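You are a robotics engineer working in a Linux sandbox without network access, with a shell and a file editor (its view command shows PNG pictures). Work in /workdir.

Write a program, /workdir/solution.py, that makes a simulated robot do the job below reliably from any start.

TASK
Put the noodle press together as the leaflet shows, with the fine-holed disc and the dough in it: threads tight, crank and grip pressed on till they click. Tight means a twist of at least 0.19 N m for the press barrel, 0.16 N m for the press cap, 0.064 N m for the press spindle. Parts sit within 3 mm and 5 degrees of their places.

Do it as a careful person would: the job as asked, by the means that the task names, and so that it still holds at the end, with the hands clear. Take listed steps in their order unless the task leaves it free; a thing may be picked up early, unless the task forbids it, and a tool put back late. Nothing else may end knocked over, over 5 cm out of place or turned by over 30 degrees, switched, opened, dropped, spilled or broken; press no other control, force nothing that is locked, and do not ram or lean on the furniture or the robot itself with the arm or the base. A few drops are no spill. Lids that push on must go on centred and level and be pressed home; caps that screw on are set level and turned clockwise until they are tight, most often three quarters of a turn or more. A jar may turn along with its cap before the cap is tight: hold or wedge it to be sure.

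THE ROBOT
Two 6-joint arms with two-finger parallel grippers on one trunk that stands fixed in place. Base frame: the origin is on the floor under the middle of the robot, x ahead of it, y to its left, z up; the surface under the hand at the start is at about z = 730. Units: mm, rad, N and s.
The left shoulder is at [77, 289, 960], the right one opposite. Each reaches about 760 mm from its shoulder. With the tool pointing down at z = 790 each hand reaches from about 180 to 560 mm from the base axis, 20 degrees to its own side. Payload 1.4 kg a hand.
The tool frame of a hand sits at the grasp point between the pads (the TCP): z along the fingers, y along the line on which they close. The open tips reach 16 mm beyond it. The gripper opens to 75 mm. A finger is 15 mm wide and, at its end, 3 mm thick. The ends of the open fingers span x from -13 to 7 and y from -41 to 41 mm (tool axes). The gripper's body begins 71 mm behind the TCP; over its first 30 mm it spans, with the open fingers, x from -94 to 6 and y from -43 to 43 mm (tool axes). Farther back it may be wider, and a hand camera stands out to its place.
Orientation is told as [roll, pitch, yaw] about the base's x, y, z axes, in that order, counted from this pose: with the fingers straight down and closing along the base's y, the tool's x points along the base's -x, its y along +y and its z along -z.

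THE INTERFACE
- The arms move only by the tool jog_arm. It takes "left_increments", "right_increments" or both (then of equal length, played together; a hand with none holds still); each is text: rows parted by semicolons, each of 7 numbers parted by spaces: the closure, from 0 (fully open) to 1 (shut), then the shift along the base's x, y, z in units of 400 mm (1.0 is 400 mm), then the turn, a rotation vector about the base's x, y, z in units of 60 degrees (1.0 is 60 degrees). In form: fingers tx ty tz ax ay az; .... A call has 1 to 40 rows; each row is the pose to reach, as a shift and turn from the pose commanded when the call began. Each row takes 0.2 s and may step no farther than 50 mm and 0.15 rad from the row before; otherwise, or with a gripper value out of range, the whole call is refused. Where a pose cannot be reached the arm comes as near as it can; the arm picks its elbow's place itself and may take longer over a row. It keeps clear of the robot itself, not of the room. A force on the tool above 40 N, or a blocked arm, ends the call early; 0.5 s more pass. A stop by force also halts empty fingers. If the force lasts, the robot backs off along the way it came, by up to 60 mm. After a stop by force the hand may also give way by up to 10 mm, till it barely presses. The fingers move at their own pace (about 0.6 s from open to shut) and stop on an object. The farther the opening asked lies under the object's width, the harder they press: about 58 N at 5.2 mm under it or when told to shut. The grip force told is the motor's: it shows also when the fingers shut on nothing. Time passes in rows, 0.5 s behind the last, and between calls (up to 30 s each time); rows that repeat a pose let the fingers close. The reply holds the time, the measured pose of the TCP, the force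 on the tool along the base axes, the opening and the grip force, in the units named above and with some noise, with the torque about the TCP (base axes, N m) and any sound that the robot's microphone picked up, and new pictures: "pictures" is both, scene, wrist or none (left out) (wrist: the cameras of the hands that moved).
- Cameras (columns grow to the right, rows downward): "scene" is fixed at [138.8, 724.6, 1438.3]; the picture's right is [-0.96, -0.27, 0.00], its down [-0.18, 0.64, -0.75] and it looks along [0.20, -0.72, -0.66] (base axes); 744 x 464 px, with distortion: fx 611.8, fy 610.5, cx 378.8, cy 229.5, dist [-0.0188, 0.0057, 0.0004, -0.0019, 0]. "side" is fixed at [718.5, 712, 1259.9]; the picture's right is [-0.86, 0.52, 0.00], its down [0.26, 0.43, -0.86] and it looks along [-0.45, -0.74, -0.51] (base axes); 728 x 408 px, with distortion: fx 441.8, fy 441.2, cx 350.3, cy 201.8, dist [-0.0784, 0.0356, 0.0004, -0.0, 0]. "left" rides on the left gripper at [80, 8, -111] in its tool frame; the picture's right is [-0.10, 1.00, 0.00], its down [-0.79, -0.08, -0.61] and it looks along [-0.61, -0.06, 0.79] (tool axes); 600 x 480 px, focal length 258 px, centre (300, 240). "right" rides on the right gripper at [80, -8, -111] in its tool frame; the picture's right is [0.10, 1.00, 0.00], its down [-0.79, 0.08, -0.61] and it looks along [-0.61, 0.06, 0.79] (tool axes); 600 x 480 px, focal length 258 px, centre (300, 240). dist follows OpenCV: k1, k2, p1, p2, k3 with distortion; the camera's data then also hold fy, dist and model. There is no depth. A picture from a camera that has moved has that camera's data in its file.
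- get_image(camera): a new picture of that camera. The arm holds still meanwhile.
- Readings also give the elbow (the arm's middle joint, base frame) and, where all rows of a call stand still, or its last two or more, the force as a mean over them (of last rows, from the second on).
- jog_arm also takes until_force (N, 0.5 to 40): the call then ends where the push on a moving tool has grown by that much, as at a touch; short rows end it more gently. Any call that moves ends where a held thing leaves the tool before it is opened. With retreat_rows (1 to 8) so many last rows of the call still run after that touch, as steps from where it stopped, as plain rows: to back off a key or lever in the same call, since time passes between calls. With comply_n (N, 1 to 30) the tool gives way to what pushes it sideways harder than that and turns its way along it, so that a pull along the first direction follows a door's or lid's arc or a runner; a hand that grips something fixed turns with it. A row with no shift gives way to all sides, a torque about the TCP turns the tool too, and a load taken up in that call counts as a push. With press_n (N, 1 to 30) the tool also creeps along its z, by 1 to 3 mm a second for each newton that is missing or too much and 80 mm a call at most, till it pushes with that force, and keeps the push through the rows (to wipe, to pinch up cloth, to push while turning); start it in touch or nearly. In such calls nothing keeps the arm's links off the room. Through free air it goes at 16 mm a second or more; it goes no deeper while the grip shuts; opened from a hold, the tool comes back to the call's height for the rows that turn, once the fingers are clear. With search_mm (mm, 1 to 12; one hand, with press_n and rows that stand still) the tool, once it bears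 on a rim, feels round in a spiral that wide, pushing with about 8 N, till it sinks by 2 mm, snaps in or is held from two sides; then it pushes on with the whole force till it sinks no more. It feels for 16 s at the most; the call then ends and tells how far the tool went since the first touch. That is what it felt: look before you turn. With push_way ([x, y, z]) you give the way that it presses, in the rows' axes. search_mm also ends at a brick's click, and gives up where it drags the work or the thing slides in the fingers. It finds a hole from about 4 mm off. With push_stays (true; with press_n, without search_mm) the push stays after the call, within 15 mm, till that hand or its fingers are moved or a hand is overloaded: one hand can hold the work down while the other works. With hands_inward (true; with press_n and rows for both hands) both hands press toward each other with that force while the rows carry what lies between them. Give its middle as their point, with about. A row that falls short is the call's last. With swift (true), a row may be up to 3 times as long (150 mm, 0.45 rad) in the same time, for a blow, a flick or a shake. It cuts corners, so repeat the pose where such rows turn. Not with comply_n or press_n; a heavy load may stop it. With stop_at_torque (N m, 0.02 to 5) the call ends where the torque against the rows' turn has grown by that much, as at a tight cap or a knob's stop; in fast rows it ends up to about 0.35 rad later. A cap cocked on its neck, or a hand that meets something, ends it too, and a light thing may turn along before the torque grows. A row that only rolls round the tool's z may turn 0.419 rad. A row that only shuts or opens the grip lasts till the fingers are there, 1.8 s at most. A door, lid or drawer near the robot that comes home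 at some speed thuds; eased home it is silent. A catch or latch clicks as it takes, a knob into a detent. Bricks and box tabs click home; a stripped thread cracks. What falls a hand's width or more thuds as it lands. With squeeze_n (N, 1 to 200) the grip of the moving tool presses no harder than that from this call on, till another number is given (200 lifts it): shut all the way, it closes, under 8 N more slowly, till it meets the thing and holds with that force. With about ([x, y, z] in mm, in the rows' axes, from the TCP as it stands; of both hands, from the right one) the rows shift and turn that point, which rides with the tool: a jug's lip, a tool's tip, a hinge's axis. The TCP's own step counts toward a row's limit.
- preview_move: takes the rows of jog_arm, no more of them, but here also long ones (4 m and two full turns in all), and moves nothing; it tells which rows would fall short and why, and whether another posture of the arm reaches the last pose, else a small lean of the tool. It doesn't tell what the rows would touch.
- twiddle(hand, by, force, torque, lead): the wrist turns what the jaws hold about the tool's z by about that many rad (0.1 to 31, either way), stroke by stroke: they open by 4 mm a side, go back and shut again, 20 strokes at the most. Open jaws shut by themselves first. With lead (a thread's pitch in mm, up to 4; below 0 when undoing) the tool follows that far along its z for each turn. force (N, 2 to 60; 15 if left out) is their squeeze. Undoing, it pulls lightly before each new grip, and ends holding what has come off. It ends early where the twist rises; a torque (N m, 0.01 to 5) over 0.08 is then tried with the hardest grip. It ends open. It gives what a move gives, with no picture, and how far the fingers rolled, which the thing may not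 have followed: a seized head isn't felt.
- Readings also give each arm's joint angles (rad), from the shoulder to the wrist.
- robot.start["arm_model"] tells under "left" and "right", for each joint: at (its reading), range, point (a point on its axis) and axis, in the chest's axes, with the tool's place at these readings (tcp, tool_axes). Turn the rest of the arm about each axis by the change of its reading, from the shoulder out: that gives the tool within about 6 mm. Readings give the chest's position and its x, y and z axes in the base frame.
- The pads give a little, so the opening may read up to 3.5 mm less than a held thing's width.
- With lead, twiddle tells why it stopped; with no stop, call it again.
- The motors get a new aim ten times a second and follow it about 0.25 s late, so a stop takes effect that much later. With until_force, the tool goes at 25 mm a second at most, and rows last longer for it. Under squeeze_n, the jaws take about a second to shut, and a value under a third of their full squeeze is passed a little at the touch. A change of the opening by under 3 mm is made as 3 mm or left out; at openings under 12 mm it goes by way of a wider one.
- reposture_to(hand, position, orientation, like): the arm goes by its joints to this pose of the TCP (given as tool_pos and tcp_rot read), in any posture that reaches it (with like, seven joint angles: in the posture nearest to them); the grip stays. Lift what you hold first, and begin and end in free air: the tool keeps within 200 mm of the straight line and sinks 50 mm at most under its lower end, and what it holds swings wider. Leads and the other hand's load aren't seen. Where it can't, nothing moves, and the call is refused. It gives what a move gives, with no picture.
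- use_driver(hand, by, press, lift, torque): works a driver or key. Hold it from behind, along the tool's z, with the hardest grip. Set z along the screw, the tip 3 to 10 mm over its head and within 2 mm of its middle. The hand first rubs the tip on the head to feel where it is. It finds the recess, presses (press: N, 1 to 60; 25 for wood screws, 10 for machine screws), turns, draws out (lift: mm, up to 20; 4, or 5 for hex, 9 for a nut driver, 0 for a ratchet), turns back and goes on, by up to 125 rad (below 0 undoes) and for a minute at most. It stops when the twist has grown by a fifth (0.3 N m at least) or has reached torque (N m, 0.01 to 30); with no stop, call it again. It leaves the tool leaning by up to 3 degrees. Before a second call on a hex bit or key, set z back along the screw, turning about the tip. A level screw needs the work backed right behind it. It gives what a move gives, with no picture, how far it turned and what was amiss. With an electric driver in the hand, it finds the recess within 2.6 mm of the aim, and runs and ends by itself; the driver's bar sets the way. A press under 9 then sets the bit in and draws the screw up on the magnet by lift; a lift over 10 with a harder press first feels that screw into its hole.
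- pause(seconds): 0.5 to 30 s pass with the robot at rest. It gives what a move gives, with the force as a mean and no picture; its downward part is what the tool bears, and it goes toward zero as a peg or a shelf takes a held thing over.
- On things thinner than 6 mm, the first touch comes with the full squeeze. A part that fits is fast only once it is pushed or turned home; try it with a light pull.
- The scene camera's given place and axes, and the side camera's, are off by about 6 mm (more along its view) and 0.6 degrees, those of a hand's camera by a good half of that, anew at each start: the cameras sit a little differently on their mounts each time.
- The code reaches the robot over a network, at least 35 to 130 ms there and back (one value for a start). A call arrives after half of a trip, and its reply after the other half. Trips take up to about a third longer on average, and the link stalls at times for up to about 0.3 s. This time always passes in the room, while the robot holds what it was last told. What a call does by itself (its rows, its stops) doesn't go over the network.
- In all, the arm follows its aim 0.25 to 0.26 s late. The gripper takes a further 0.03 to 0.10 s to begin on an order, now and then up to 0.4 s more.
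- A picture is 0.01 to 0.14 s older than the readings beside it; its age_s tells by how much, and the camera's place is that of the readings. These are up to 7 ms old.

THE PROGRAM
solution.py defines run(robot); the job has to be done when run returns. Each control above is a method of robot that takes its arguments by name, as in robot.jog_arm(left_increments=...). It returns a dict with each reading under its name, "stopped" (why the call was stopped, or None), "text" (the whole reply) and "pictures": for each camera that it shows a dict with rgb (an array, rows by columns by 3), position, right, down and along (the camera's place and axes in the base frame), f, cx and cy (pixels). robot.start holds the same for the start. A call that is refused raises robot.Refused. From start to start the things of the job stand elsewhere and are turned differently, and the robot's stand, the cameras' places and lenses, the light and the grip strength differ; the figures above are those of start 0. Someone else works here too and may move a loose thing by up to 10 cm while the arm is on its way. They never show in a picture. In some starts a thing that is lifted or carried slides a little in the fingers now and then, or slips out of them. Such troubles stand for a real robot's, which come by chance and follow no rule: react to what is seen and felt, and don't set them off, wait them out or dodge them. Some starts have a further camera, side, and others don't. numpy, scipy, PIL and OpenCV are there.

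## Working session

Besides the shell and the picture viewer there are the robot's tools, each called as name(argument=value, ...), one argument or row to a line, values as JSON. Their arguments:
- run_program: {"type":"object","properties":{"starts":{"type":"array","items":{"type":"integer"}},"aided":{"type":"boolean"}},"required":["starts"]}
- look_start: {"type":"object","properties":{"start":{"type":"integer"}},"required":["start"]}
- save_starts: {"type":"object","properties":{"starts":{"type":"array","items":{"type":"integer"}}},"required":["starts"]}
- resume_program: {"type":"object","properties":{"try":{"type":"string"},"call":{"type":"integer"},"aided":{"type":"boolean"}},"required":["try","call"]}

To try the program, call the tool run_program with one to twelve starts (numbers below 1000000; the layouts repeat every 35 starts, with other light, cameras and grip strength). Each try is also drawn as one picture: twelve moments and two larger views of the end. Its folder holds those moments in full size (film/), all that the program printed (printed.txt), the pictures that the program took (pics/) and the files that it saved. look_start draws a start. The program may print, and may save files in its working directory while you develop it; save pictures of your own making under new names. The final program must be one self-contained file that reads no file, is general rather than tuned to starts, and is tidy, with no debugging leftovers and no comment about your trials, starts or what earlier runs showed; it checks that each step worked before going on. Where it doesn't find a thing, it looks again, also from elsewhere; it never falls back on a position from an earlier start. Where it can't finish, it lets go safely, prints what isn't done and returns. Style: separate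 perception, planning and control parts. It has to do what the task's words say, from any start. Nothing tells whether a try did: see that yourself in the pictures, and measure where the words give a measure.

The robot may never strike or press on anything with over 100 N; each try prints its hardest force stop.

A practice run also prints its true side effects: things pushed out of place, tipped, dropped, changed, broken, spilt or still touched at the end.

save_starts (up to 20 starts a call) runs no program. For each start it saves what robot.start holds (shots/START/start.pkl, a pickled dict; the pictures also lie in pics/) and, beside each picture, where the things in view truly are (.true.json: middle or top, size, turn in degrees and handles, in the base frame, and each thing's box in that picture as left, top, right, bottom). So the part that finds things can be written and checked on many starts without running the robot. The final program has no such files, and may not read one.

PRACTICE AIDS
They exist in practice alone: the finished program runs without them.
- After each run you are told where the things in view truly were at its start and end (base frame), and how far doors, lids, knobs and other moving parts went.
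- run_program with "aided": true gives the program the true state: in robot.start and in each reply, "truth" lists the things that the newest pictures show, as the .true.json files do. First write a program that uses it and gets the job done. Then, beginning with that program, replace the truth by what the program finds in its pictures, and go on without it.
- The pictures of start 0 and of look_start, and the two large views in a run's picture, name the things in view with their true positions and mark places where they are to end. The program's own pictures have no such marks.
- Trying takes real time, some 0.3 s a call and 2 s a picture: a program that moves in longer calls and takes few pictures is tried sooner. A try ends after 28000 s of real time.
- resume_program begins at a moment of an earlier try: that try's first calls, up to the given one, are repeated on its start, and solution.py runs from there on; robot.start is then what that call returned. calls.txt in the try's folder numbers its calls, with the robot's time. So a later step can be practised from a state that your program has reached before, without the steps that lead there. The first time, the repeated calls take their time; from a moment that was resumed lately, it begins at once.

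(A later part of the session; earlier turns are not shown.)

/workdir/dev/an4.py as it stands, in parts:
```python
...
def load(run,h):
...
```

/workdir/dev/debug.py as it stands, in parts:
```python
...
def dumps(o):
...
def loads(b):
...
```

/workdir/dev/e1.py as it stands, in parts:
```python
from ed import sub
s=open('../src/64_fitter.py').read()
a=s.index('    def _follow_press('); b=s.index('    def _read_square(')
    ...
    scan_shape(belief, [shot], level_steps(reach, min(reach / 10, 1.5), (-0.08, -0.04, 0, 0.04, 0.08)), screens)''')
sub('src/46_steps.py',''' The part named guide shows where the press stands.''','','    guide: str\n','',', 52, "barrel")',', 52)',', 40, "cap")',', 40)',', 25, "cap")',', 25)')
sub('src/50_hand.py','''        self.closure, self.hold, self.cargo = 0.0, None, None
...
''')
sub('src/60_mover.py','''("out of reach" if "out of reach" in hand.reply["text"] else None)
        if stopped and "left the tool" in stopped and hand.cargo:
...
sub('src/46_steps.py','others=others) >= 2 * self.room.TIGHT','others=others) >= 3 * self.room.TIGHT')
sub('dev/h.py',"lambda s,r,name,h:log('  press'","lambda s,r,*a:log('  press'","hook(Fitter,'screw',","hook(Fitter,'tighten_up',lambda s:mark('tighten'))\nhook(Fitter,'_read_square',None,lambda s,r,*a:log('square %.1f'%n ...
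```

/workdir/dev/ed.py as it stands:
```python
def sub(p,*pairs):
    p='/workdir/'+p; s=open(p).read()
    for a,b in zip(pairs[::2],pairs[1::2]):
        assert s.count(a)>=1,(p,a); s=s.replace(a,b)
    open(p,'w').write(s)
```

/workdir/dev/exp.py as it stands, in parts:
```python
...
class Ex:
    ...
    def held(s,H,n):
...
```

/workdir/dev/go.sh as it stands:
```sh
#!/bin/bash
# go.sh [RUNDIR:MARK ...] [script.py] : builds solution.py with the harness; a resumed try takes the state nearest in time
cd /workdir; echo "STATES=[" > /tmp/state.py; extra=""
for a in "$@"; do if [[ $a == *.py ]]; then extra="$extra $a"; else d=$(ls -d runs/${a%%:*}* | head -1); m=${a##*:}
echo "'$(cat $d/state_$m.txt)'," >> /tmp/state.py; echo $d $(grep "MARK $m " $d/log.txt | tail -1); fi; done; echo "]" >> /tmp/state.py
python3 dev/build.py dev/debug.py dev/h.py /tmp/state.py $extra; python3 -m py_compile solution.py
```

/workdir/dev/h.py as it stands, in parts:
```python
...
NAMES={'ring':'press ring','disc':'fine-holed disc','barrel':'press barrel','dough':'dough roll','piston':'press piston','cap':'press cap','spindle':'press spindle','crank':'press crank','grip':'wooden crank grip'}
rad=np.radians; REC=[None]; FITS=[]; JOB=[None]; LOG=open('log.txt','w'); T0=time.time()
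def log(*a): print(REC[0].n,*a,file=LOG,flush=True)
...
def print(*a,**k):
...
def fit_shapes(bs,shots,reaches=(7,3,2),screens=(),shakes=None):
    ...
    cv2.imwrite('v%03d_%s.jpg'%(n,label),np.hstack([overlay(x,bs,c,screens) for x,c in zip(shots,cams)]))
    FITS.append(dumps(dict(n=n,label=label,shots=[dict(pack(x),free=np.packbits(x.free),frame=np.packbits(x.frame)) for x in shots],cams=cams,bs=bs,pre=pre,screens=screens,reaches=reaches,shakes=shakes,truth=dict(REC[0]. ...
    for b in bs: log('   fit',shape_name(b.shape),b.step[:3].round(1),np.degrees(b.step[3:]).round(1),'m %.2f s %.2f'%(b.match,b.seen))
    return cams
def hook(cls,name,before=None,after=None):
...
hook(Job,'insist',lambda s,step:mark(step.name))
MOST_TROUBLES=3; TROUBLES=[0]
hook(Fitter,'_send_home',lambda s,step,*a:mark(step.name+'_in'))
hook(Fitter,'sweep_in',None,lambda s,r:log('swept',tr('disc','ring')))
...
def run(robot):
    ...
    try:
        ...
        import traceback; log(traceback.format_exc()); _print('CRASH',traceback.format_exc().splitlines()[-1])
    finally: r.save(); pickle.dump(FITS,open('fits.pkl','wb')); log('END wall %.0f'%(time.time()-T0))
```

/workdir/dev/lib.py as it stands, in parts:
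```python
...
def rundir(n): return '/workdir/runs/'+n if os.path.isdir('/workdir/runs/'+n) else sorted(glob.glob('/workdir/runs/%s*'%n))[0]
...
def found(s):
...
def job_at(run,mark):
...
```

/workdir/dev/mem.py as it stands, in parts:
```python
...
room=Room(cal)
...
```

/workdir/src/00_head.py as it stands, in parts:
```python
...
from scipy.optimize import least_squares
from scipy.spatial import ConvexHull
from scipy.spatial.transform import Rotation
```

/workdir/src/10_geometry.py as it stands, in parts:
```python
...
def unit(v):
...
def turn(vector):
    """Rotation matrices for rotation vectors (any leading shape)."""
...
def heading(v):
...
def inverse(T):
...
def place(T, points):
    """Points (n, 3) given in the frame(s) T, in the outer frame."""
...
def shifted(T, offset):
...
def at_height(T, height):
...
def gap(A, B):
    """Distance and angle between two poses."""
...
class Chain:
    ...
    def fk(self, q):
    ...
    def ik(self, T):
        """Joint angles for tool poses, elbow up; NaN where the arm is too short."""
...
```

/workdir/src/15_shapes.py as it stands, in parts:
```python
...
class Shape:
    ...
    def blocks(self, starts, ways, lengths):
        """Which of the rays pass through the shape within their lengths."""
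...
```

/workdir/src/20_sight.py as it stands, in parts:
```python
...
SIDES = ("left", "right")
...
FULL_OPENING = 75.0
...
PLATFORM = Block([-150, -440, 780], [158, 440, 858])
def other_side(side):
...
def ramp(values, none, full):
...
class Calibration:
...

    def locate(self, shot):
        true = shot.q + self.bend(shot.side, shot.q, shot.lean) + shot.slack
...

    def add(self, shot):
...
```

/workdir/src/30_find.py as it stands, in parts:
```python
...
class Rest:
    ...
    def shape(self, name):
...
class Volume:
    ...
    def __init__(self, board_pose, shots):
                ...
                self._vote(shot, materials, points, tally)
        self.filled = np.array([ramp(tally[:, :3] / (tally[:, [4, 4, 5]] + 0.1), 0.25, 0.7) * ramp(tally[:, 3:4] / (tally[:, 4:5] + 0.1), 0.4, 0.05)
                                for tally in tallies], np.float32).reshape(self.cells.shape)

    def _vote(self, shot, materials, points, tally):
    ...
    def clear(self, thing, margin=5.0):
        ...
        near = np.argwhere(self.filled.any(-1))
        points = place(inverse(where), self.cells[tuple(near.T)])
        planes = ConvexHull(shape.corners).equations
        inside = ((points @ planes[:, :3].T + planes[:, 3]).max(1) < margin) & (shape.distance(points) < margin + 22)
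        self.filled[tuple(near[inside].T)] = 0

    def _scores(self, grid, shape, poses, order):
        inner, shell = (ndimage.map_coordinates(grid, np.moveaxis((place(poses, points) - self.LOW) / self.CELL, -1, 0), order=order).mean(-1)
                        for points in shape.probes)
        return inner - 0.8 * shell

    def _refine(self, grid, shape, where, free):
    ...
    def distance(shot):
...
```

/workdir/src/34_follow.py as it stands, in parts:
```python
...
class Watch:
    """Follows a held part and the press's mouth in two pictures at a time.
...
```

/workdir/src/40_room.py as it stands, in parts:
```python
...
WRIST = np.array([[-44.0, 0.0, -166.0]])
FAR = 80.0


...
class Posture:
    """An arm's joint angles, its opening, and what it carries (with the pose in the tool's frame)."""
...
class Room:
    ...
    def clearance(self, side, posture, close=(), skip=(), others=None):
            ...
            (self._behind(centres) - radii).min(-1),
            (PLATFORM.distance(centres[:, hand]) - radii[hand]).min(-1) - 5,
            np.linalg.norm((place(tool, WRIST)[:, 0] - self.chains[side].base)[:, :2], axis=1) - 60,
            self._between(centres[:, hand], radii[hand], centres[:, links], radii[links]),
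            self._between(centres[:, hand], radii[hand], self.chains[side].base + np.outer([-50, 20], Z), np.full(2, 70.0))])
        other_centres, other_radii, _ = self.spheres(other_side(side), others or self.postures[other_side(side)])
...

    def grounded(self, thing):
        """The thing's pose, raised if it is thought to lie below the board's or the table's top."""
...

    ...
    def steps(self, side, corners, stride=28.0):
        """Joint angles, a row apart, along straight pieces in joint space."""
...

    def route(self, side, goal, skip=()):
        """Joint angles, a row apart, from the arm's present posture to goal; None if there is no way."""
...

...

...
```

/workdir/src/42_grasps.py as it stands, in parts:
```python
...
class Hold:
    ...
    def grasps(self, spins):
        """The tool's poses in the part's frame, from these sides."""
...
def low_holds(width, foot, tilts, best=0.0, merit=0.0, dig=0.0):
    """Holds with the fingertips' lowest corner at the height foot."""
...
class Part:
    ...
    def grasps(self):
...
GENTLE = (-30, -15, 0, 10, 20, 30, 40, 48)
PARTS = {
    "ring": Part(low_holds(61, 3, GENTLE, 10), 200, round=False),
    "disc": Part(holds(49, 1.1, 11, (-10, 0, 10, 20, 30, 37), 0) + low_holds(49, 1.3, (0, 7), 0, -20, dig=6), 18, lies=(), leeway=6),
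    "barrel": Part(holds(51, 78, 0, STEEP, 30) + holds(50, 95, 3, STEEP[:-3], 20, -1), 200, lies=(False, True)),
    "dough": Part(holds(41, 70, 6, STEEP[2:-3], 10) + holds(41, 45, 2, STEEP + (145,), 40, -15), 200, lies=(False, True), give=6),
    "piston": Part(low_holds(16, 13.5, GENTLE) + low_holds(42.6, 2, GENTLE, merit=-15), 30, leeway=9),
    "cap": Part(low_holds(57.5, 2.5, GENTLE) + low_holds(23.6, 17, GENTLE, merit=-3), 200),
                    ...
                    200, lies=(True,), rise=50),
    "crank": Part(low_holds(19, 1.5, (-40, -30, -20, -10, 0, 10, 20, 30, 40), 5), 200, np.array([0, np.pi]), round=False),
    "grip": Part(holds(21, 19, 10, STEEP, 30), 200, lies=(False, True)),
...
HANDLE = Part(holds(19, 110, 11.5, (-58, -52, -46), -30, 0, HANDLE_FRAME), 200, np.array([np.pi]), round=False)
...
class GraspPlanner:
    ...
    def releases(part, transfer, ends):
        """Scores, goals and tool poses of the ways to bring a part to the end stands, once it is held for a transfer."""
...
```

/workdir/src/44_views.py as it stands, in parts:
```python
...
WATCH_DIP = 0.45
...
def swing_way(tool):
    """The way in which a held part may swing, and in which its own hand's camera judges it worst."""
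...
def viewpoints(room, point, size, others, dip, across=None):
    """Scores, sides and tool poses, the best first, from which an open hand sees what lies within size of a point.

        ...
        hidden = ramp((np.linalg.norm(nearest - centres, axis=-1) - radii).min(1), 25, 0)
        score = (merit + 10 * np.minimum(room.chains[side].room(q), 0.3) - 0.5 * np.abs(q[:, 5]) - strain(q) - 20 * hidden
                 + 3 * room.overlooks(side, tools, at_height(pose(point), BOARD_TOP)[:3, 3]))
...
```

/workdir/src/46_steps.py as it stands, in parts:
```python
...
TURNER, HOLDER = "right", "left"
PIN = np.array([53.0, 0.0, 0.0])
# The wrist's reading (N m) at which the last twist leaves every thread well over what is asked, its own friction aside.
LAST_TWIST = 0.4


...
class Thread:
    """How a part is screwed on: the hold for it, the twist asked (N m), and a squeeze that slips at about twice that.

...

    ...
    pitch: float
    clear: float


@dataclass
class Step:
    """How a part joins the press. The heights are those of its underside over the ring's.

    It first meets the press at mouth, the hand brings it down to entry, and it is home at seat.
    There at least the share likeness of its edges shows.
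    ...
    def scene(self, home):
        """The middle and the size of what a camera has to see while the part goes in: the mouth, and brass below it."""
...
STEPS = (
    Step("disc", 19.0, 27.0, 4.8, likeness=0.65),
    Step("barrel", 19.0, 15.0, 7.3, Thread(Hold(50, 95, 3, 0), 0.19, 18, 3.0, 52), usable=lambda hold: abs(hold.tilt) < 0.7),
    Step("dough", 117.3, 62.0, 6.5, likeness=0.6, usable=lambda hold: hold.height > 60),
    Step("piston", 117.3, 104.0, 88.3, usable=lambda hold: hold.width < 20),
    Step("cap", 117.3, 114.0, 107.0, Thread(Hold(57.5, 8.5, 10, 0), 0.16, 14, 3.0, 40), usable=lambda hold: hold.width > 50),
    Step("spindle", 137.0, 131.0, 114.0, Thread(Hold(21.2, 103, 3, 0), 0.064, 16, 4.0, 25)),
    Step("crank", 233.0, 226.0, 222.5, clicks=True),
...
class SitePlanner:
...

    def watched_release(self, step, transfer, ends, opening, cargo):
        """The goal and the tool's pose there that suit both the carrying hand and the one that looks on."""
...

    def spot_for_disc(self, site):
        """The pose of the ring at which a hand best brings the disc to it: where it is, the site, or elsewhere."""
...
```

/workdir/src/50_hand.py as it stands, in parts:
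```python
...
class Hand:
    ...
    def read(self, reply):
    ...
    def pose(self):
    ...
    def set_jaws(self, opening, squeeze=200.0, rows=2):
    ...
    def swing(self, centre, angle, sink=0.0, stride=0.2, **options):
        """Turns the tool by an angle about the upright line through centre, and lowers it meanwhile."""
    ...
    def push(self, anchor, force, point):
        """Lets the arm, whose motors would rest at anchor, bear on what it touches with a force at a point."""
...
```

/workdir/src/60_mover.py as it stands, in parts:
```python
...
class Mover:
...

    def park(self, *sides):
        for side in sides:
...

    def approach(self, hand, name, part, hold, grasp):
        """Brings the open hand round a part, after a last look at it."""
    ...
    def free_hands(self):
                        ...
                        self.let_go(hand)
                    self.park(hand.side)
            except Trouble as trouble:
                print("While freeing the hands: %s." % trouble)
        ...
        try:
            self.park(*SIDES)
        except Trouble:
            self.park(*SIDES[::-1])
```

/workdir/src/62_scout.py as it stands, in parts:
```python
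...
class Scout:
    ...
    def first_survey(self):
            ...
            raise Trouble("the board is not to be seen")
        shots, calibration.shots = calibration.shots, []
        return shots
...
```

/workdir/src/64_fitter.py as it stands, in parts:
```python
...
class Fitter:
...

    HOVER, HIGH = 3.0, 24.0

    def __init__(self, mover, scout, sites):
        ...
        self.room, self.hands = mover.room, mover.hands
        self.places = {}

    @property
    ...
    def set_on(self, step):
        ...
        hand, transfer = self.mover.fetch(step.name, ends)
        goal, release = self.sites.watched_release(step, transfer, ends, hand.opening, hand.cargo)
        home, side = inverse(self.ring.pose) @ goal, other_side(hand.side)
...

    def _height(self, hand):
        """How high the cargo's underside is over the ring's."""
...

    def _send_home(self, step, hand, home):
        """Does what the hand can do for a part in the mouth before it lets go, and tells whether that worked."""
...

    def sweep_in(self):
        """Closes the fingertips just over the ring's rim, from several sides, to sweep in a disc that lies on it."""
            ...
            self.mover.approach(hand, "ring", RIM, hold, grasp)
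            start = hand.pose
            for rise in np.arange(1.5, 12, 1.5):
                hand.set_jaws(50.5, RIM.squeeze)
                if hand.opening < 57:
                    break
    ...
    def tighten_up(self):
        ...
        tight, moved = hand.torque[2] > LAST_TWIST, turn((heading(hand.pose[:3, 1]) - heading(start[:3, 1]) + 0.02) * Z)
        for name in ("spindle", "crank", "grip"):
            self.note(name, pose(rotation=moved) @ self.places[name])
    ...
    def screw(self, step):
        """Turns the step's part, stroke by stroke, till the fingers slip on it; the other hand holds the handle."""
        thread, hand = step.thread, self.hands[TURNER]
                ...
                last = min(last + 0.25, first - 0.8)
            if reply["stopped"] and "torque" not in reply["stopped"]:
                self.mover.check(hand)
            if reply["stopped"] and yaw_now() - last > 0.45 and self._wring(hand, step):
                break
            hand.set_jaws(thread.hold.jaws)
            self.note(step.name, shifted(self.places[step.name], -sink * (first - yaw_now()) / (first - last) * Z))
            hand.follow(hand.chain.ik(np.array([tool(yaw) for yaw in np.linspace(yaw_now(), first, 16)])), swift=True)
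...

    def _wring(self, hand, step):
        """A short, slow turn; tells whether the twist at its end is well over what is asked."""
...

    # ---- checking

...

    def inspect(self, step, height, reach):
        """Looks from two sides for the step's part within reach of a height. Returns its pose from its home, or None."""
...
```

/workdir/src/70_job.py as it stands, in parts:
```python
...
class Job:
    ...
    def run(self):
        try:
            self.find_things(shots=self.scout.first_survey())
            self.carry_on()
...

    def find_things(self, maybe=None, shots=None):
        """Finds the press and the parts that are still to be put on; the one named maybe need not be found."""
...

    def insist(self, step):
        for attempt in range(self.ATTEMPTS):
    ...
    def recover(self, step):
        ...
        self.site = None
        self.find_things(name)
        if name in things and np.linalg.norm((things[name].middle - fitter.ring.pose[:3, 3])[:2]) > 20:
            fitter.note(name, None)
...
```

View /workdir/dev/v/a.jpg

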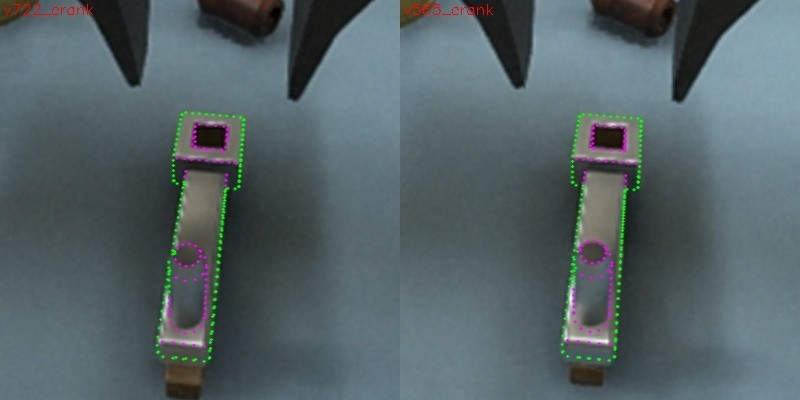

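```bash
cd /workdir/dev; cat > e2.py <<'E'
from ed import sub
import re
def between(p,a,b,new):
    p='/workdir/'+p; s=open(p).read(); i=s.index(a); j=s.index(b,i) if b else len(s)
    open(p,'w').write(s[:i]+new+s[j:])
sub('src/00_head.py','from scipy.spatial import ConvexHull\n','from scipy.sparse.csgraph import dijkstra\nfrom scipy.spatial import ConvexHull\n')
# memory
sub('src/30_find.py','''        inner, shell = (ndimage.map_coordinates(grid, np.moveaxis((place(poses, points) - self.LOW) / self.CELL, -1, 0), order=order).mean(-1)
                        for points in shape.probes)
        return inner - 0.8 * shell
''','''        def mean(some, points):
            return ndimage.map_coordinates(grid, np.moveaxis((place(some, points) - self.LOW) / self.CELL, -1, 0), order=order).mean(-1)

        inner, shell = shape.probes
        return np.concatenate([mean(some, inner) - 0.8 * mean(some, shell) for some in np.array_split(poses, len(poses) // 500 + 1)])
''','''        self.filled = np.array([ramp(tally[:, :3] / (tally[:, [4, 4, 5]] + 0.1), 0.25, 0.7) * ramp(tally[:, 3:4] / (tally[:, 4:5] + 0.1), 0.4, 0.05)
                                for tally in tallies], np.float32).reshape(self.cells.shape)
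''','''        self.filled = np.empty_like(self.cells)
        for filled, tally in zip(self.filled.reshape(slices.shape), tallies):
            filled[:] = ramp(tally[:, :3] / (tally[:, [4, 4, 5]] + 0.1), 0.25, 0.7) * ramp(tally[:, 3:4] / (tally[:, 4:5] + 0.1), 0.4, 0.05)
''')
# limits
sub('src/20_sight.py','''    def locate(self, shot):''','''    def shift_ranges(self):
        """Tells the joints' ranges in true angles from now on."""
        for side, chain in self.chains.items():
            chain.low, chain.high = chain.low + self.errors[side][:6], chain.high + self.errors[side][:6]

    def locate(self, shot):''')
sub('src/62_scout.py','''        shots, calibration.shots =''','''        calibration.shift_ranges()
        shots, calibration.shots =''')
# room
sub('src/40_room.py','FAR = 80.0\n','PILLAR, PILLAR_RADIUS = np.array([-120.0, 0.0]), 95.0\nFAR = 80.0\n',
'''            (PLATFORM.distance(centres[:, hand]) - radii[hand]).min(-1) - 5,
''','''            (PLATFORM.distance(centres[:, hand]) - radii[hand]).min(-1) - 5,
            (np.linalg.norm(centres[..., :2] - PILLAR, axis=-1) - radii).min(-1) - PILLAR_RADIUS,
''','np.full(2, 70.0)','np.full(2, 85.0)','''    def grounded(self''','''    def hidden(self, eyes, points):
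        """For each eye, the share of the points that lie behind some loose thing."""
        hit = np.zeros(len(eyes) * len(points), bool)
        for name, thing in self.things.items():
            if name != "ring":
                starts, ends = (place(inverse(thing.pose), a) for a in (np.repeat(eyes, len(points), 0), np.tile(points, (len(eyes), 1))))
                hit |= thing.shape.blocks(starts, unit(ends - starts), np.linalg.norm(ends - starts, axis=1))
        return hit.reshape(len(eyes), len(points)).mean(1)

    def grounded(self''')
between('src/40_room.py','    def route(self',None,'''    def route(self, side, goal):
        """Joint angles, a row apart, from the arm's present posture to goal; None if there is no way.

        The way keeps WIDE clear of everything, but near its ends it need only gain clearance steadily.
        """
        now, chain = self.postures[side], self.chains[side]
        ends = np.clip([now.q, goal], chain.low + self.JOINT_ROOM + 0.01, chain.high - self.JOINT_ROOM - 0.01)

        def clearance(q):
            return self.clearance(side, Posture(q, now.opening, now.cargo))

        def spare(q):
            away = np.maximum(np.linalg.norm(chain.fk(q)[:, None, :3, 3] - tools[:, :3, 3], axis=-1), 300 * np.abs(q[:, None] - ends).max(-1))
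            return clearance(q) + 1.5 - np.minimum(self.WIDE, (np.maximum(at_ends, -10) + 0.18 * away).min(1))

        if not np.abs(ends[1] - goal).max() < 0.08:
            return None
        tools, at_ends = chain.fk(ends), clearance(ends)
        if at_ends[1] < -10:
            return None
        raised = [chain.ik(shifted(tools, height * Z)) for height in (40, 90, 150)] + [chain.ik(tools @ pose([0, 0, -50]))]
        raised += [ends - lift * np.array([0, 1, back, 0, 0, 0]) for lift in (0.15, 0.3, 0.5) for back in (0, -0.8)]
        scatter = self.random.normal(0, [0.3, 0.4, 0.4, 0.5, 0.4, 0.6], (400, 6)) * self.random.uniform(0.2, 1.3, (400, 1))
        vias = np.vstack(raised + [np.linspace(*ends, 400) + scatter])
        vias = vias[chain.room(vias) > self.JOINT_ROOM]
        for slack in (0, 8):
            nodes = np.vstack([ends, vias[spare(vias) > -slack]])
            corners = shortest_way(nodes * [1.5, 1.5, 1.2, 0.6, 0.6, 0.3], lambda a, b: spare(self.steps(side, nodes[[a, b]], 14.0)).min() > -slack)
            if corners:
                return self.steps(side, nodes[corners])
        return None


def shortest_way(nodes, passable, tries=500):
    """The nodes' numbers on the shortest way from the first node to the second, over legs that are passable; [] if none."""
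    lengths = np.linalg.norm(nodes[:, None] - nodes, axis=-1) + 0.1
    passed = set()
    for _ in range(tries):
        before, way = dijkstra(lengths, indices=1, return_predecessors=True)[1], [0]
        while way[-1] > 1 or len(way) == 1:
            way.append(before[way[-1]])
        if way[-1] != 1:
            break
        for a, b in zip(way, way[1:]):
            if (a, b) not in passed and not passable(a, b):
                lengths[a, b] = lengths[b, a] = 0
                break
            passed.add((a, b))
        else:
            return way
    return []
''')
sub('src/42_grasps.py','low_holds(19, 1.5,','low_holds(19, 3.8,','low_holds(16, 13.5, GENTLE)','low_holds(16, 12.5, GENTLE)')
sub('src/44_views.py','''        score = (merit + 10''','''        hidden[good] += 2 * room.hidden((point - ranges[:, None] * rays)[good], point + 25 * np.array([X, -X, Y, -Y, -0.6 * Z]))
        score = (merit + 10''')
sub('src/46_steps.py','''# The wrist's reading (N m) at which the last twist leaves every thread well over what is asked, its own friction aside.
LAST_TWIST = 0.4
''','','''and a squeeze that slips at about twice that.''','''and a squeeze that slips at about three times that.''',
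'''    clear: float

''','''    clear: float

    @property
    def proof(self):
        """The wrist's reading (N m) that shows the thread to be well over tight, whatever the joint's own friction."""
        return 0.17 + 1.35 * self.twist

''','0.19, 18,','0.19, 26,','0.16, 14,','0.16, 23,','0.064, 16,','0.064, 22,')
between('src/46_steps.py','    def watched_release(','    def spot_for_disc','''    def hovering(self, step, transfer, ends, opening, cargo):
        """The goal, and the tool's pose over it, that suit both the carrying hand and the one that looks on; None if out of reach."""
        chain, best, most = self.room.chains[transfer.side], None, -np.inf
        for score, goal, release in self.grasps.releases(PARTS[step.name], transfer, ends)[:12]:
            rises = self.room.things["ring"].pose[2, 3] + step.mouth - goal[2, 3] + np.array([24, 19, 14, 10])
            tools = shifted(release @ inverse(cargo.pose @ cargo.grasp), np.outer(rises, Z))
            able = chain.room(chain.ik(tools)) > self.room.JOINT_ROOM
            if able.any():
                tool = tools[able.argmax()]
                carrier = Posture(chain.ik(tool), opening, cargo)
                views = viewpoints(self.room, *step.scene(goal), {other_side(transfer.side): carrier}, WATCH_DIP, swing_way(tool))
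                worth = score - 3 * able.argmax() + (views[0][0] + min(len(views), 4) if views else -100)
                if worth > most:
                    best, most = (goal, tool), worth
        return best

''')
between('src/60_mover.py','    def park(self','    def approach','''    def give_way(self, side):
        """Parks a hand if there is a free way, and tells whether it is parked."""
        hand = self.hands[side]
        tool = hand.chain.fk(self.planner.parked[side].q)
        if gap(hand.pose, tool)[0] < 20:
            return True
        path = self.way_to(hand, tool)
        if path is not None:
            self.travel(hand, tool, path=path)
        return path is not None

    def park(self, *sides):
        """Parks hands, in an order in which they get past each other."""
        for side in [side for side in sides if not self.give_way(side)]:
            if not self.give_way(side):
                raise Trouble("there is no free way back for the %s hand" % side)

''')
sub('src/60_mover.py','''                    self.park(hand.side)
''','''                    self.give_way(hand.side)
''','''        try:
            self.park(*SIDES)
        except Trouble:
            self.park(*SIDES[::-1])
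''','''        self.park(*SIDES)
''')
sub('src/64_fitter.py','    HOVER, HIGH = 3.0, 24.0\n','    HOVER = 3.0\n','        self.places = {}\n','        self.places, self.clicked = {}, set()\n')
between('src/64_fitter.py','        goal, release = self.sites.watched_release','    def _height(','''        plan = self.sites.hovering(step, transfer, ends, hand.opening, hand.cargo)
        if plan is None:
            raise Trouble("the %s sits so askew in the fingers that its place is out of reach" % step.name)
        home, side = inverse(self.ring.pose) @ plan[0], other_side(hand.side)
        self.mover.travel(hand, plan[1])
        self.scout.look_at(*step.scene(plan[0]), [side], WATCH_DIP, swing_way(hand.pose))
        watch = Watch(hand.cargo, self.ring, step.mouth)
        for twist in (0, 0, -0.07, 0.07):
            self._align(step, hand, watch, home @ pose(rotation=turn(twist * Z)))
            if self._enter(step, hand, watch, home):
                break
            self.mover.draw_off(hand, shifted(hand.pose, (step.mouth + 20 - self._height(hand)) * Z))
        else:
            raise Trouble("the %s does not go in" % step.name)
        self.mover.give_way(side)
        self._leave(step, hand, home)
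        self.mover.park(hand.side, side)

''')
between('src/64_fitter.py','    def _send_home(','    def sweep_in','''    def _leave(self, step, hand, home):
        """Does what the hand can do for a part in the mouth, and lets it go."""
        if step.entry < step.mouth - 8 and not step.clicks:
            self.mover.move(hand, self._tool_for(hand, home, step.entry), 5, touch=True)
        self.note(step.name, at_height(home, step.entry if step.thread else step.seat))
        hand.cargo = None
        if step.clicks:
            self._press_home(step, hand)
        self.mover.let_go(hand, hand.hold.width + PARTS[step.name].leeway)

    def _press_home(self, step, hand):
        """Pushes the gripped part down, harder and harder, till it clicks; off the axis, the handle is held."""
        foot = place(inverse(hand.pose), self._foot(step)[None])
        holder = self._grip_press(HOLDER, HANDLE) if step.name == "grip" else None
        anchor, start = hand.q, place(hand.pose, foot)[0]
        for force in np.arange(6, 31, 3):
            now = place(hand.pose, foot)[0]
            anchor = anchor + 0.6 * (hand.chain.ik(shifted(hand.pose, (start - now) * [1, 1, 0])) - hand.joints)
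            sunk = hand.chain.ik(shifted(hand.pose, (start - now)[2] * Z)) - hand.joints
            done = hand.push(anchor - sunk, -force * Z, now)["stopped"] or step.name in self.clicked
            if hand.heard_click:
                self.clicked.add(step.name)
            if done:
                break
        hand.relax()
        if holder:
            self.mover.let_go(holder)

    # ---- making fast

    def secure(self, step):
        """Makes the step's part fast, and checks that it sits in its place."""
        if step.thread:
            self.screw(step)
        if step.clicks and step.name not in self.clicked:
            self.press_again(step)
        if step.name == "grip":
            self.tighten_up()
        if self.seated(step):
            return
        if step.name == "disc":
            self.sweep_in()
        if not self.seated(step):
            raise Trouble("the %s does not sit in its place" % step.name)

    def press_again(self, step):
        """Takes a new hold of a part that is on the press but has not clicked, and presses it home."""
        self.mover.park(HOLDER)
        hand = self._grip_press(TURNER, PARTS[step.name], self.places[step.name])
        self._press_home(step, hand)
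        self.mover.let_go(hand)
        if step.name not in self.clicked:
            raise Trouble("the %s does not click" % step.name)

''')
between('src/64_fitter.py','''        start = hand.pose
        for _ in range(25):''','''        for name in ("spindle", "crank", "grip"):''','''        start = hand.pose
        tight = self._wring(hand, max(step.thread.proof for step in STEPS if step.thread), 1.6)
        moved = turn((heading(hand.pose[:3, 1]) - heading(start[:3, 1]) + 0.02) * Z)
''')
sub('src/64_fitter.py','''stroke by stroke, till the fingers slip on it;''','''stroke by stroke, till it is tight;''',
'''            if reply["stopped"] and "torque" not in reply["stopped"]:
                self.mover.check(hand)
            if reply["stopped"] and yaw_now() - last > 0.45 and self._wring(hand, step):
                break
            hand.set_jaws(thread.hold.jaws)
''','''            stopped = reply["stopped"] or ""
            if "torque" in stopped:
                if self._wring(hand, thread.proof, min(yaw_now() - last, 0.4)):
                    break
            elif stopped and "left the tool" not in stopped:
                self.mover.check(hand)
            hand.set_jaws(FULL_OPENING if "left the tool" in stopped else thread.hold.jaws)
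''')
between('src/64_fitter.py','    def _wring(','    # ---- checking','''    def _wring(self, hand, proof, angle):
        """Grips hard and turns in short steps, by an angle at most. Tells whether the twist grew to proof."""
        hand.set_jaws(0)
        for _ in range(int(angle / 0.04)):
            hand.swing(self.ring.pose[:3, 3], -0.04, touch=True, rest=2)
            self.mover.check(hand)
            if hand.torque[2] > proof:
                return True
        return False

''')
# recovery
between('src/70_job.py','    def find_things(','    def insist','''    def find_things(self, steps, maybe=None, shots=None):
        """Finds the press and the parts for these steps; the one named maybe need not be found."""
        names = ["ring"] + [step.name for step in steps]
        for _ in range(3):
            missing = [name for name in self.scout.take_stock(shots or self.scout.survey(), names) if name != maybe]
            if not missing:
                return
            shots = None
        raise Trouble("the %s is nowhere to be seen" % " and the ".join(missing))

''')
sub('src/70_job.py','self.find_things(shots=self.scout.first_survey())','self.find_things(self.steps, shots=self.scout.first_survey())',
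'''        self.find_things(name)
        if name in things''','''        if name in fitter.places and fitter.bears(step):
            return self.find_things(self.steps[1:])
        self.find_things(self.steps, name)
        if name in things''')
sub('src/64_fitter.py','''    def inspect(self''','''    def bears(self, step):
        """Whether the step's part is plainly seen on the press, at whatever height."""
        with suppress(Trouble):
            return step.name != "dough" and self.inspect(step, (step.entry + step.seat) / 2, 15) is not None
        return False

    def inspect(self''')
sub('dev/h.py',"hook(Fitter,'_send_home'","hook(Fitter,'_leave'","FITS.append(dumps(dict(n=n","FITS.write(pickle.dumps(dumps(dict(n=n","truth=dict(REC[0].truth))))\n    for b","truth=dict(REC[0].truth)))))\n    for b","FITS=[];","FITS=open('fits.pkls','wb');","pickle.dump(FITS,open('fits.pkl','wb'));","FITS.close();","MOST_TROUBLES=3","MOST_TROUBLES=5")
E
python3 e2.py; cat >> ed.py <<'E'
def between(p,a,b,new):
    p='/workdir/'+p; s=open(p).read(); i=s.index(a); j=s.index(b,i) if b else len(s)
    open(p,'w').write(s[:i]+new+s[j:])
E
cat >> lib.py <<'E'
def fits(run):
    f=open(rundir(run)+'/fits.pkls','rb')
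    while True:
        try: yield loads(pickle.load(f))
        except EOFError: return
E
grep -n "HIGH\|LAST_TWIST\|route(" ../src/*; OMP_NUM_THREADS=1 python3 mem.py; cat > q.py <<'E'
from lib import *
for r,mk in [('033_start19','piston_over'),('033_start1','crank_over'),('033_start0','barrel_over'),('033_start15','grip_over'),('033_start4','dough_over')]:
    j=job_at(r,mk); m=j.mover; room=j.room
    room.postures={s:h.posture for s,h in m.hands.items()}
    for s,h in m.hands.items():
      if h.cargo is None:
        for k in range(3):
            t=time.time(); p=room.route(s,j.grasps.parked[s].q); print(r,s,p is not None and (len(p),room.clearance(s,Posture(p)).round().min()),'%.2f'%(time.time()-t))
E
OMP_NUM_THREADS=1 python3 q.py
```

```text
../src/30_find.py:71:    LOW, HIGH = np.array([-250.0, -490.0, -14.0]), np.array([330.0, 490.0, 130.0])
../src/30_find.py:76:        lines = [np.arange(a, b, self.CELL, dtype=np.float32) for a, b in zip(self.LOW, self.HIGH)]
../src/40_room.py:165:    def route(self, side, goal):
../src/60_mover.py:52:        return self.room.route(hand.side, hand.chain.ik(tool))
import 132
shots 142
materials 216
volume 322 2.941434144973755
find 419 11.600428819656372
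site 419 23.7152099609375
033_start19 right (23, np.float64(18.0)) 0.14
033_start19 right (20, np.float64(21.0)) 0.16
033_start19 right (18, np.float64(21.0)) 0.19
033_start1 left (20, np.float64(30.0)) 0.04
033_start1 left (20, np.float64(30.0)) 0.04
033_start1 left (20, np.float64(30.0)) 0.04
033_start0 right (21, np.float64(31.0)) 0.06
033_start0 right (21, np.float64(23.0)) 0.05
033_start0 right (22, np.float64(24.0)) 0.05
033_start15 left (26, np.float64(27.0)) 0.04
033_start15 left (26, np.float64(27.0)) 0.04
033_start15 left (26, np.float64(27.0)) 0.04
033_start4 right (17, np.float64(32.0)) 0.04
033_start4 right (16, np.float64(27.0)) 0.06
033_start4 right (16, np.float64(25.0)) 0.04
```

```bash
cd /workdir/dev; cat > e2.py <<'E'
from ed import *
sub('src/64_fitter.py','int(angle / 0.04)','int(angle / 0.055)','-0.04, touch','-0.055, touch')
sub('src/30_find.py','''        points = place(inverse(where), self.cells[tuple(near.T)])
        planes''','''        points = place(inverse(where), self.cells[tuple(near.T)])
        close = shape.distance(points) < margin + 22
        near, points = near[close], points[close]
        planes''','''        inside = ((points @ planes[:, :3].T + planes[:, 3]).max(1) < margin) & (shape.distance(points) < margin + 22)
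''','''        inside = (points @ planes[:, :3].T + planes[:, 3]).max(1) < margin
''')
E
python3 e2.py; OMP_NUM_THREADS=1 python3 mem.py; cd ..; dev/go.sh
```

```text
import 132
shots 142
materials 216
volume 322 3.328674077987671
find 327 12.315998792648315
site 327 25.08733320236206
```

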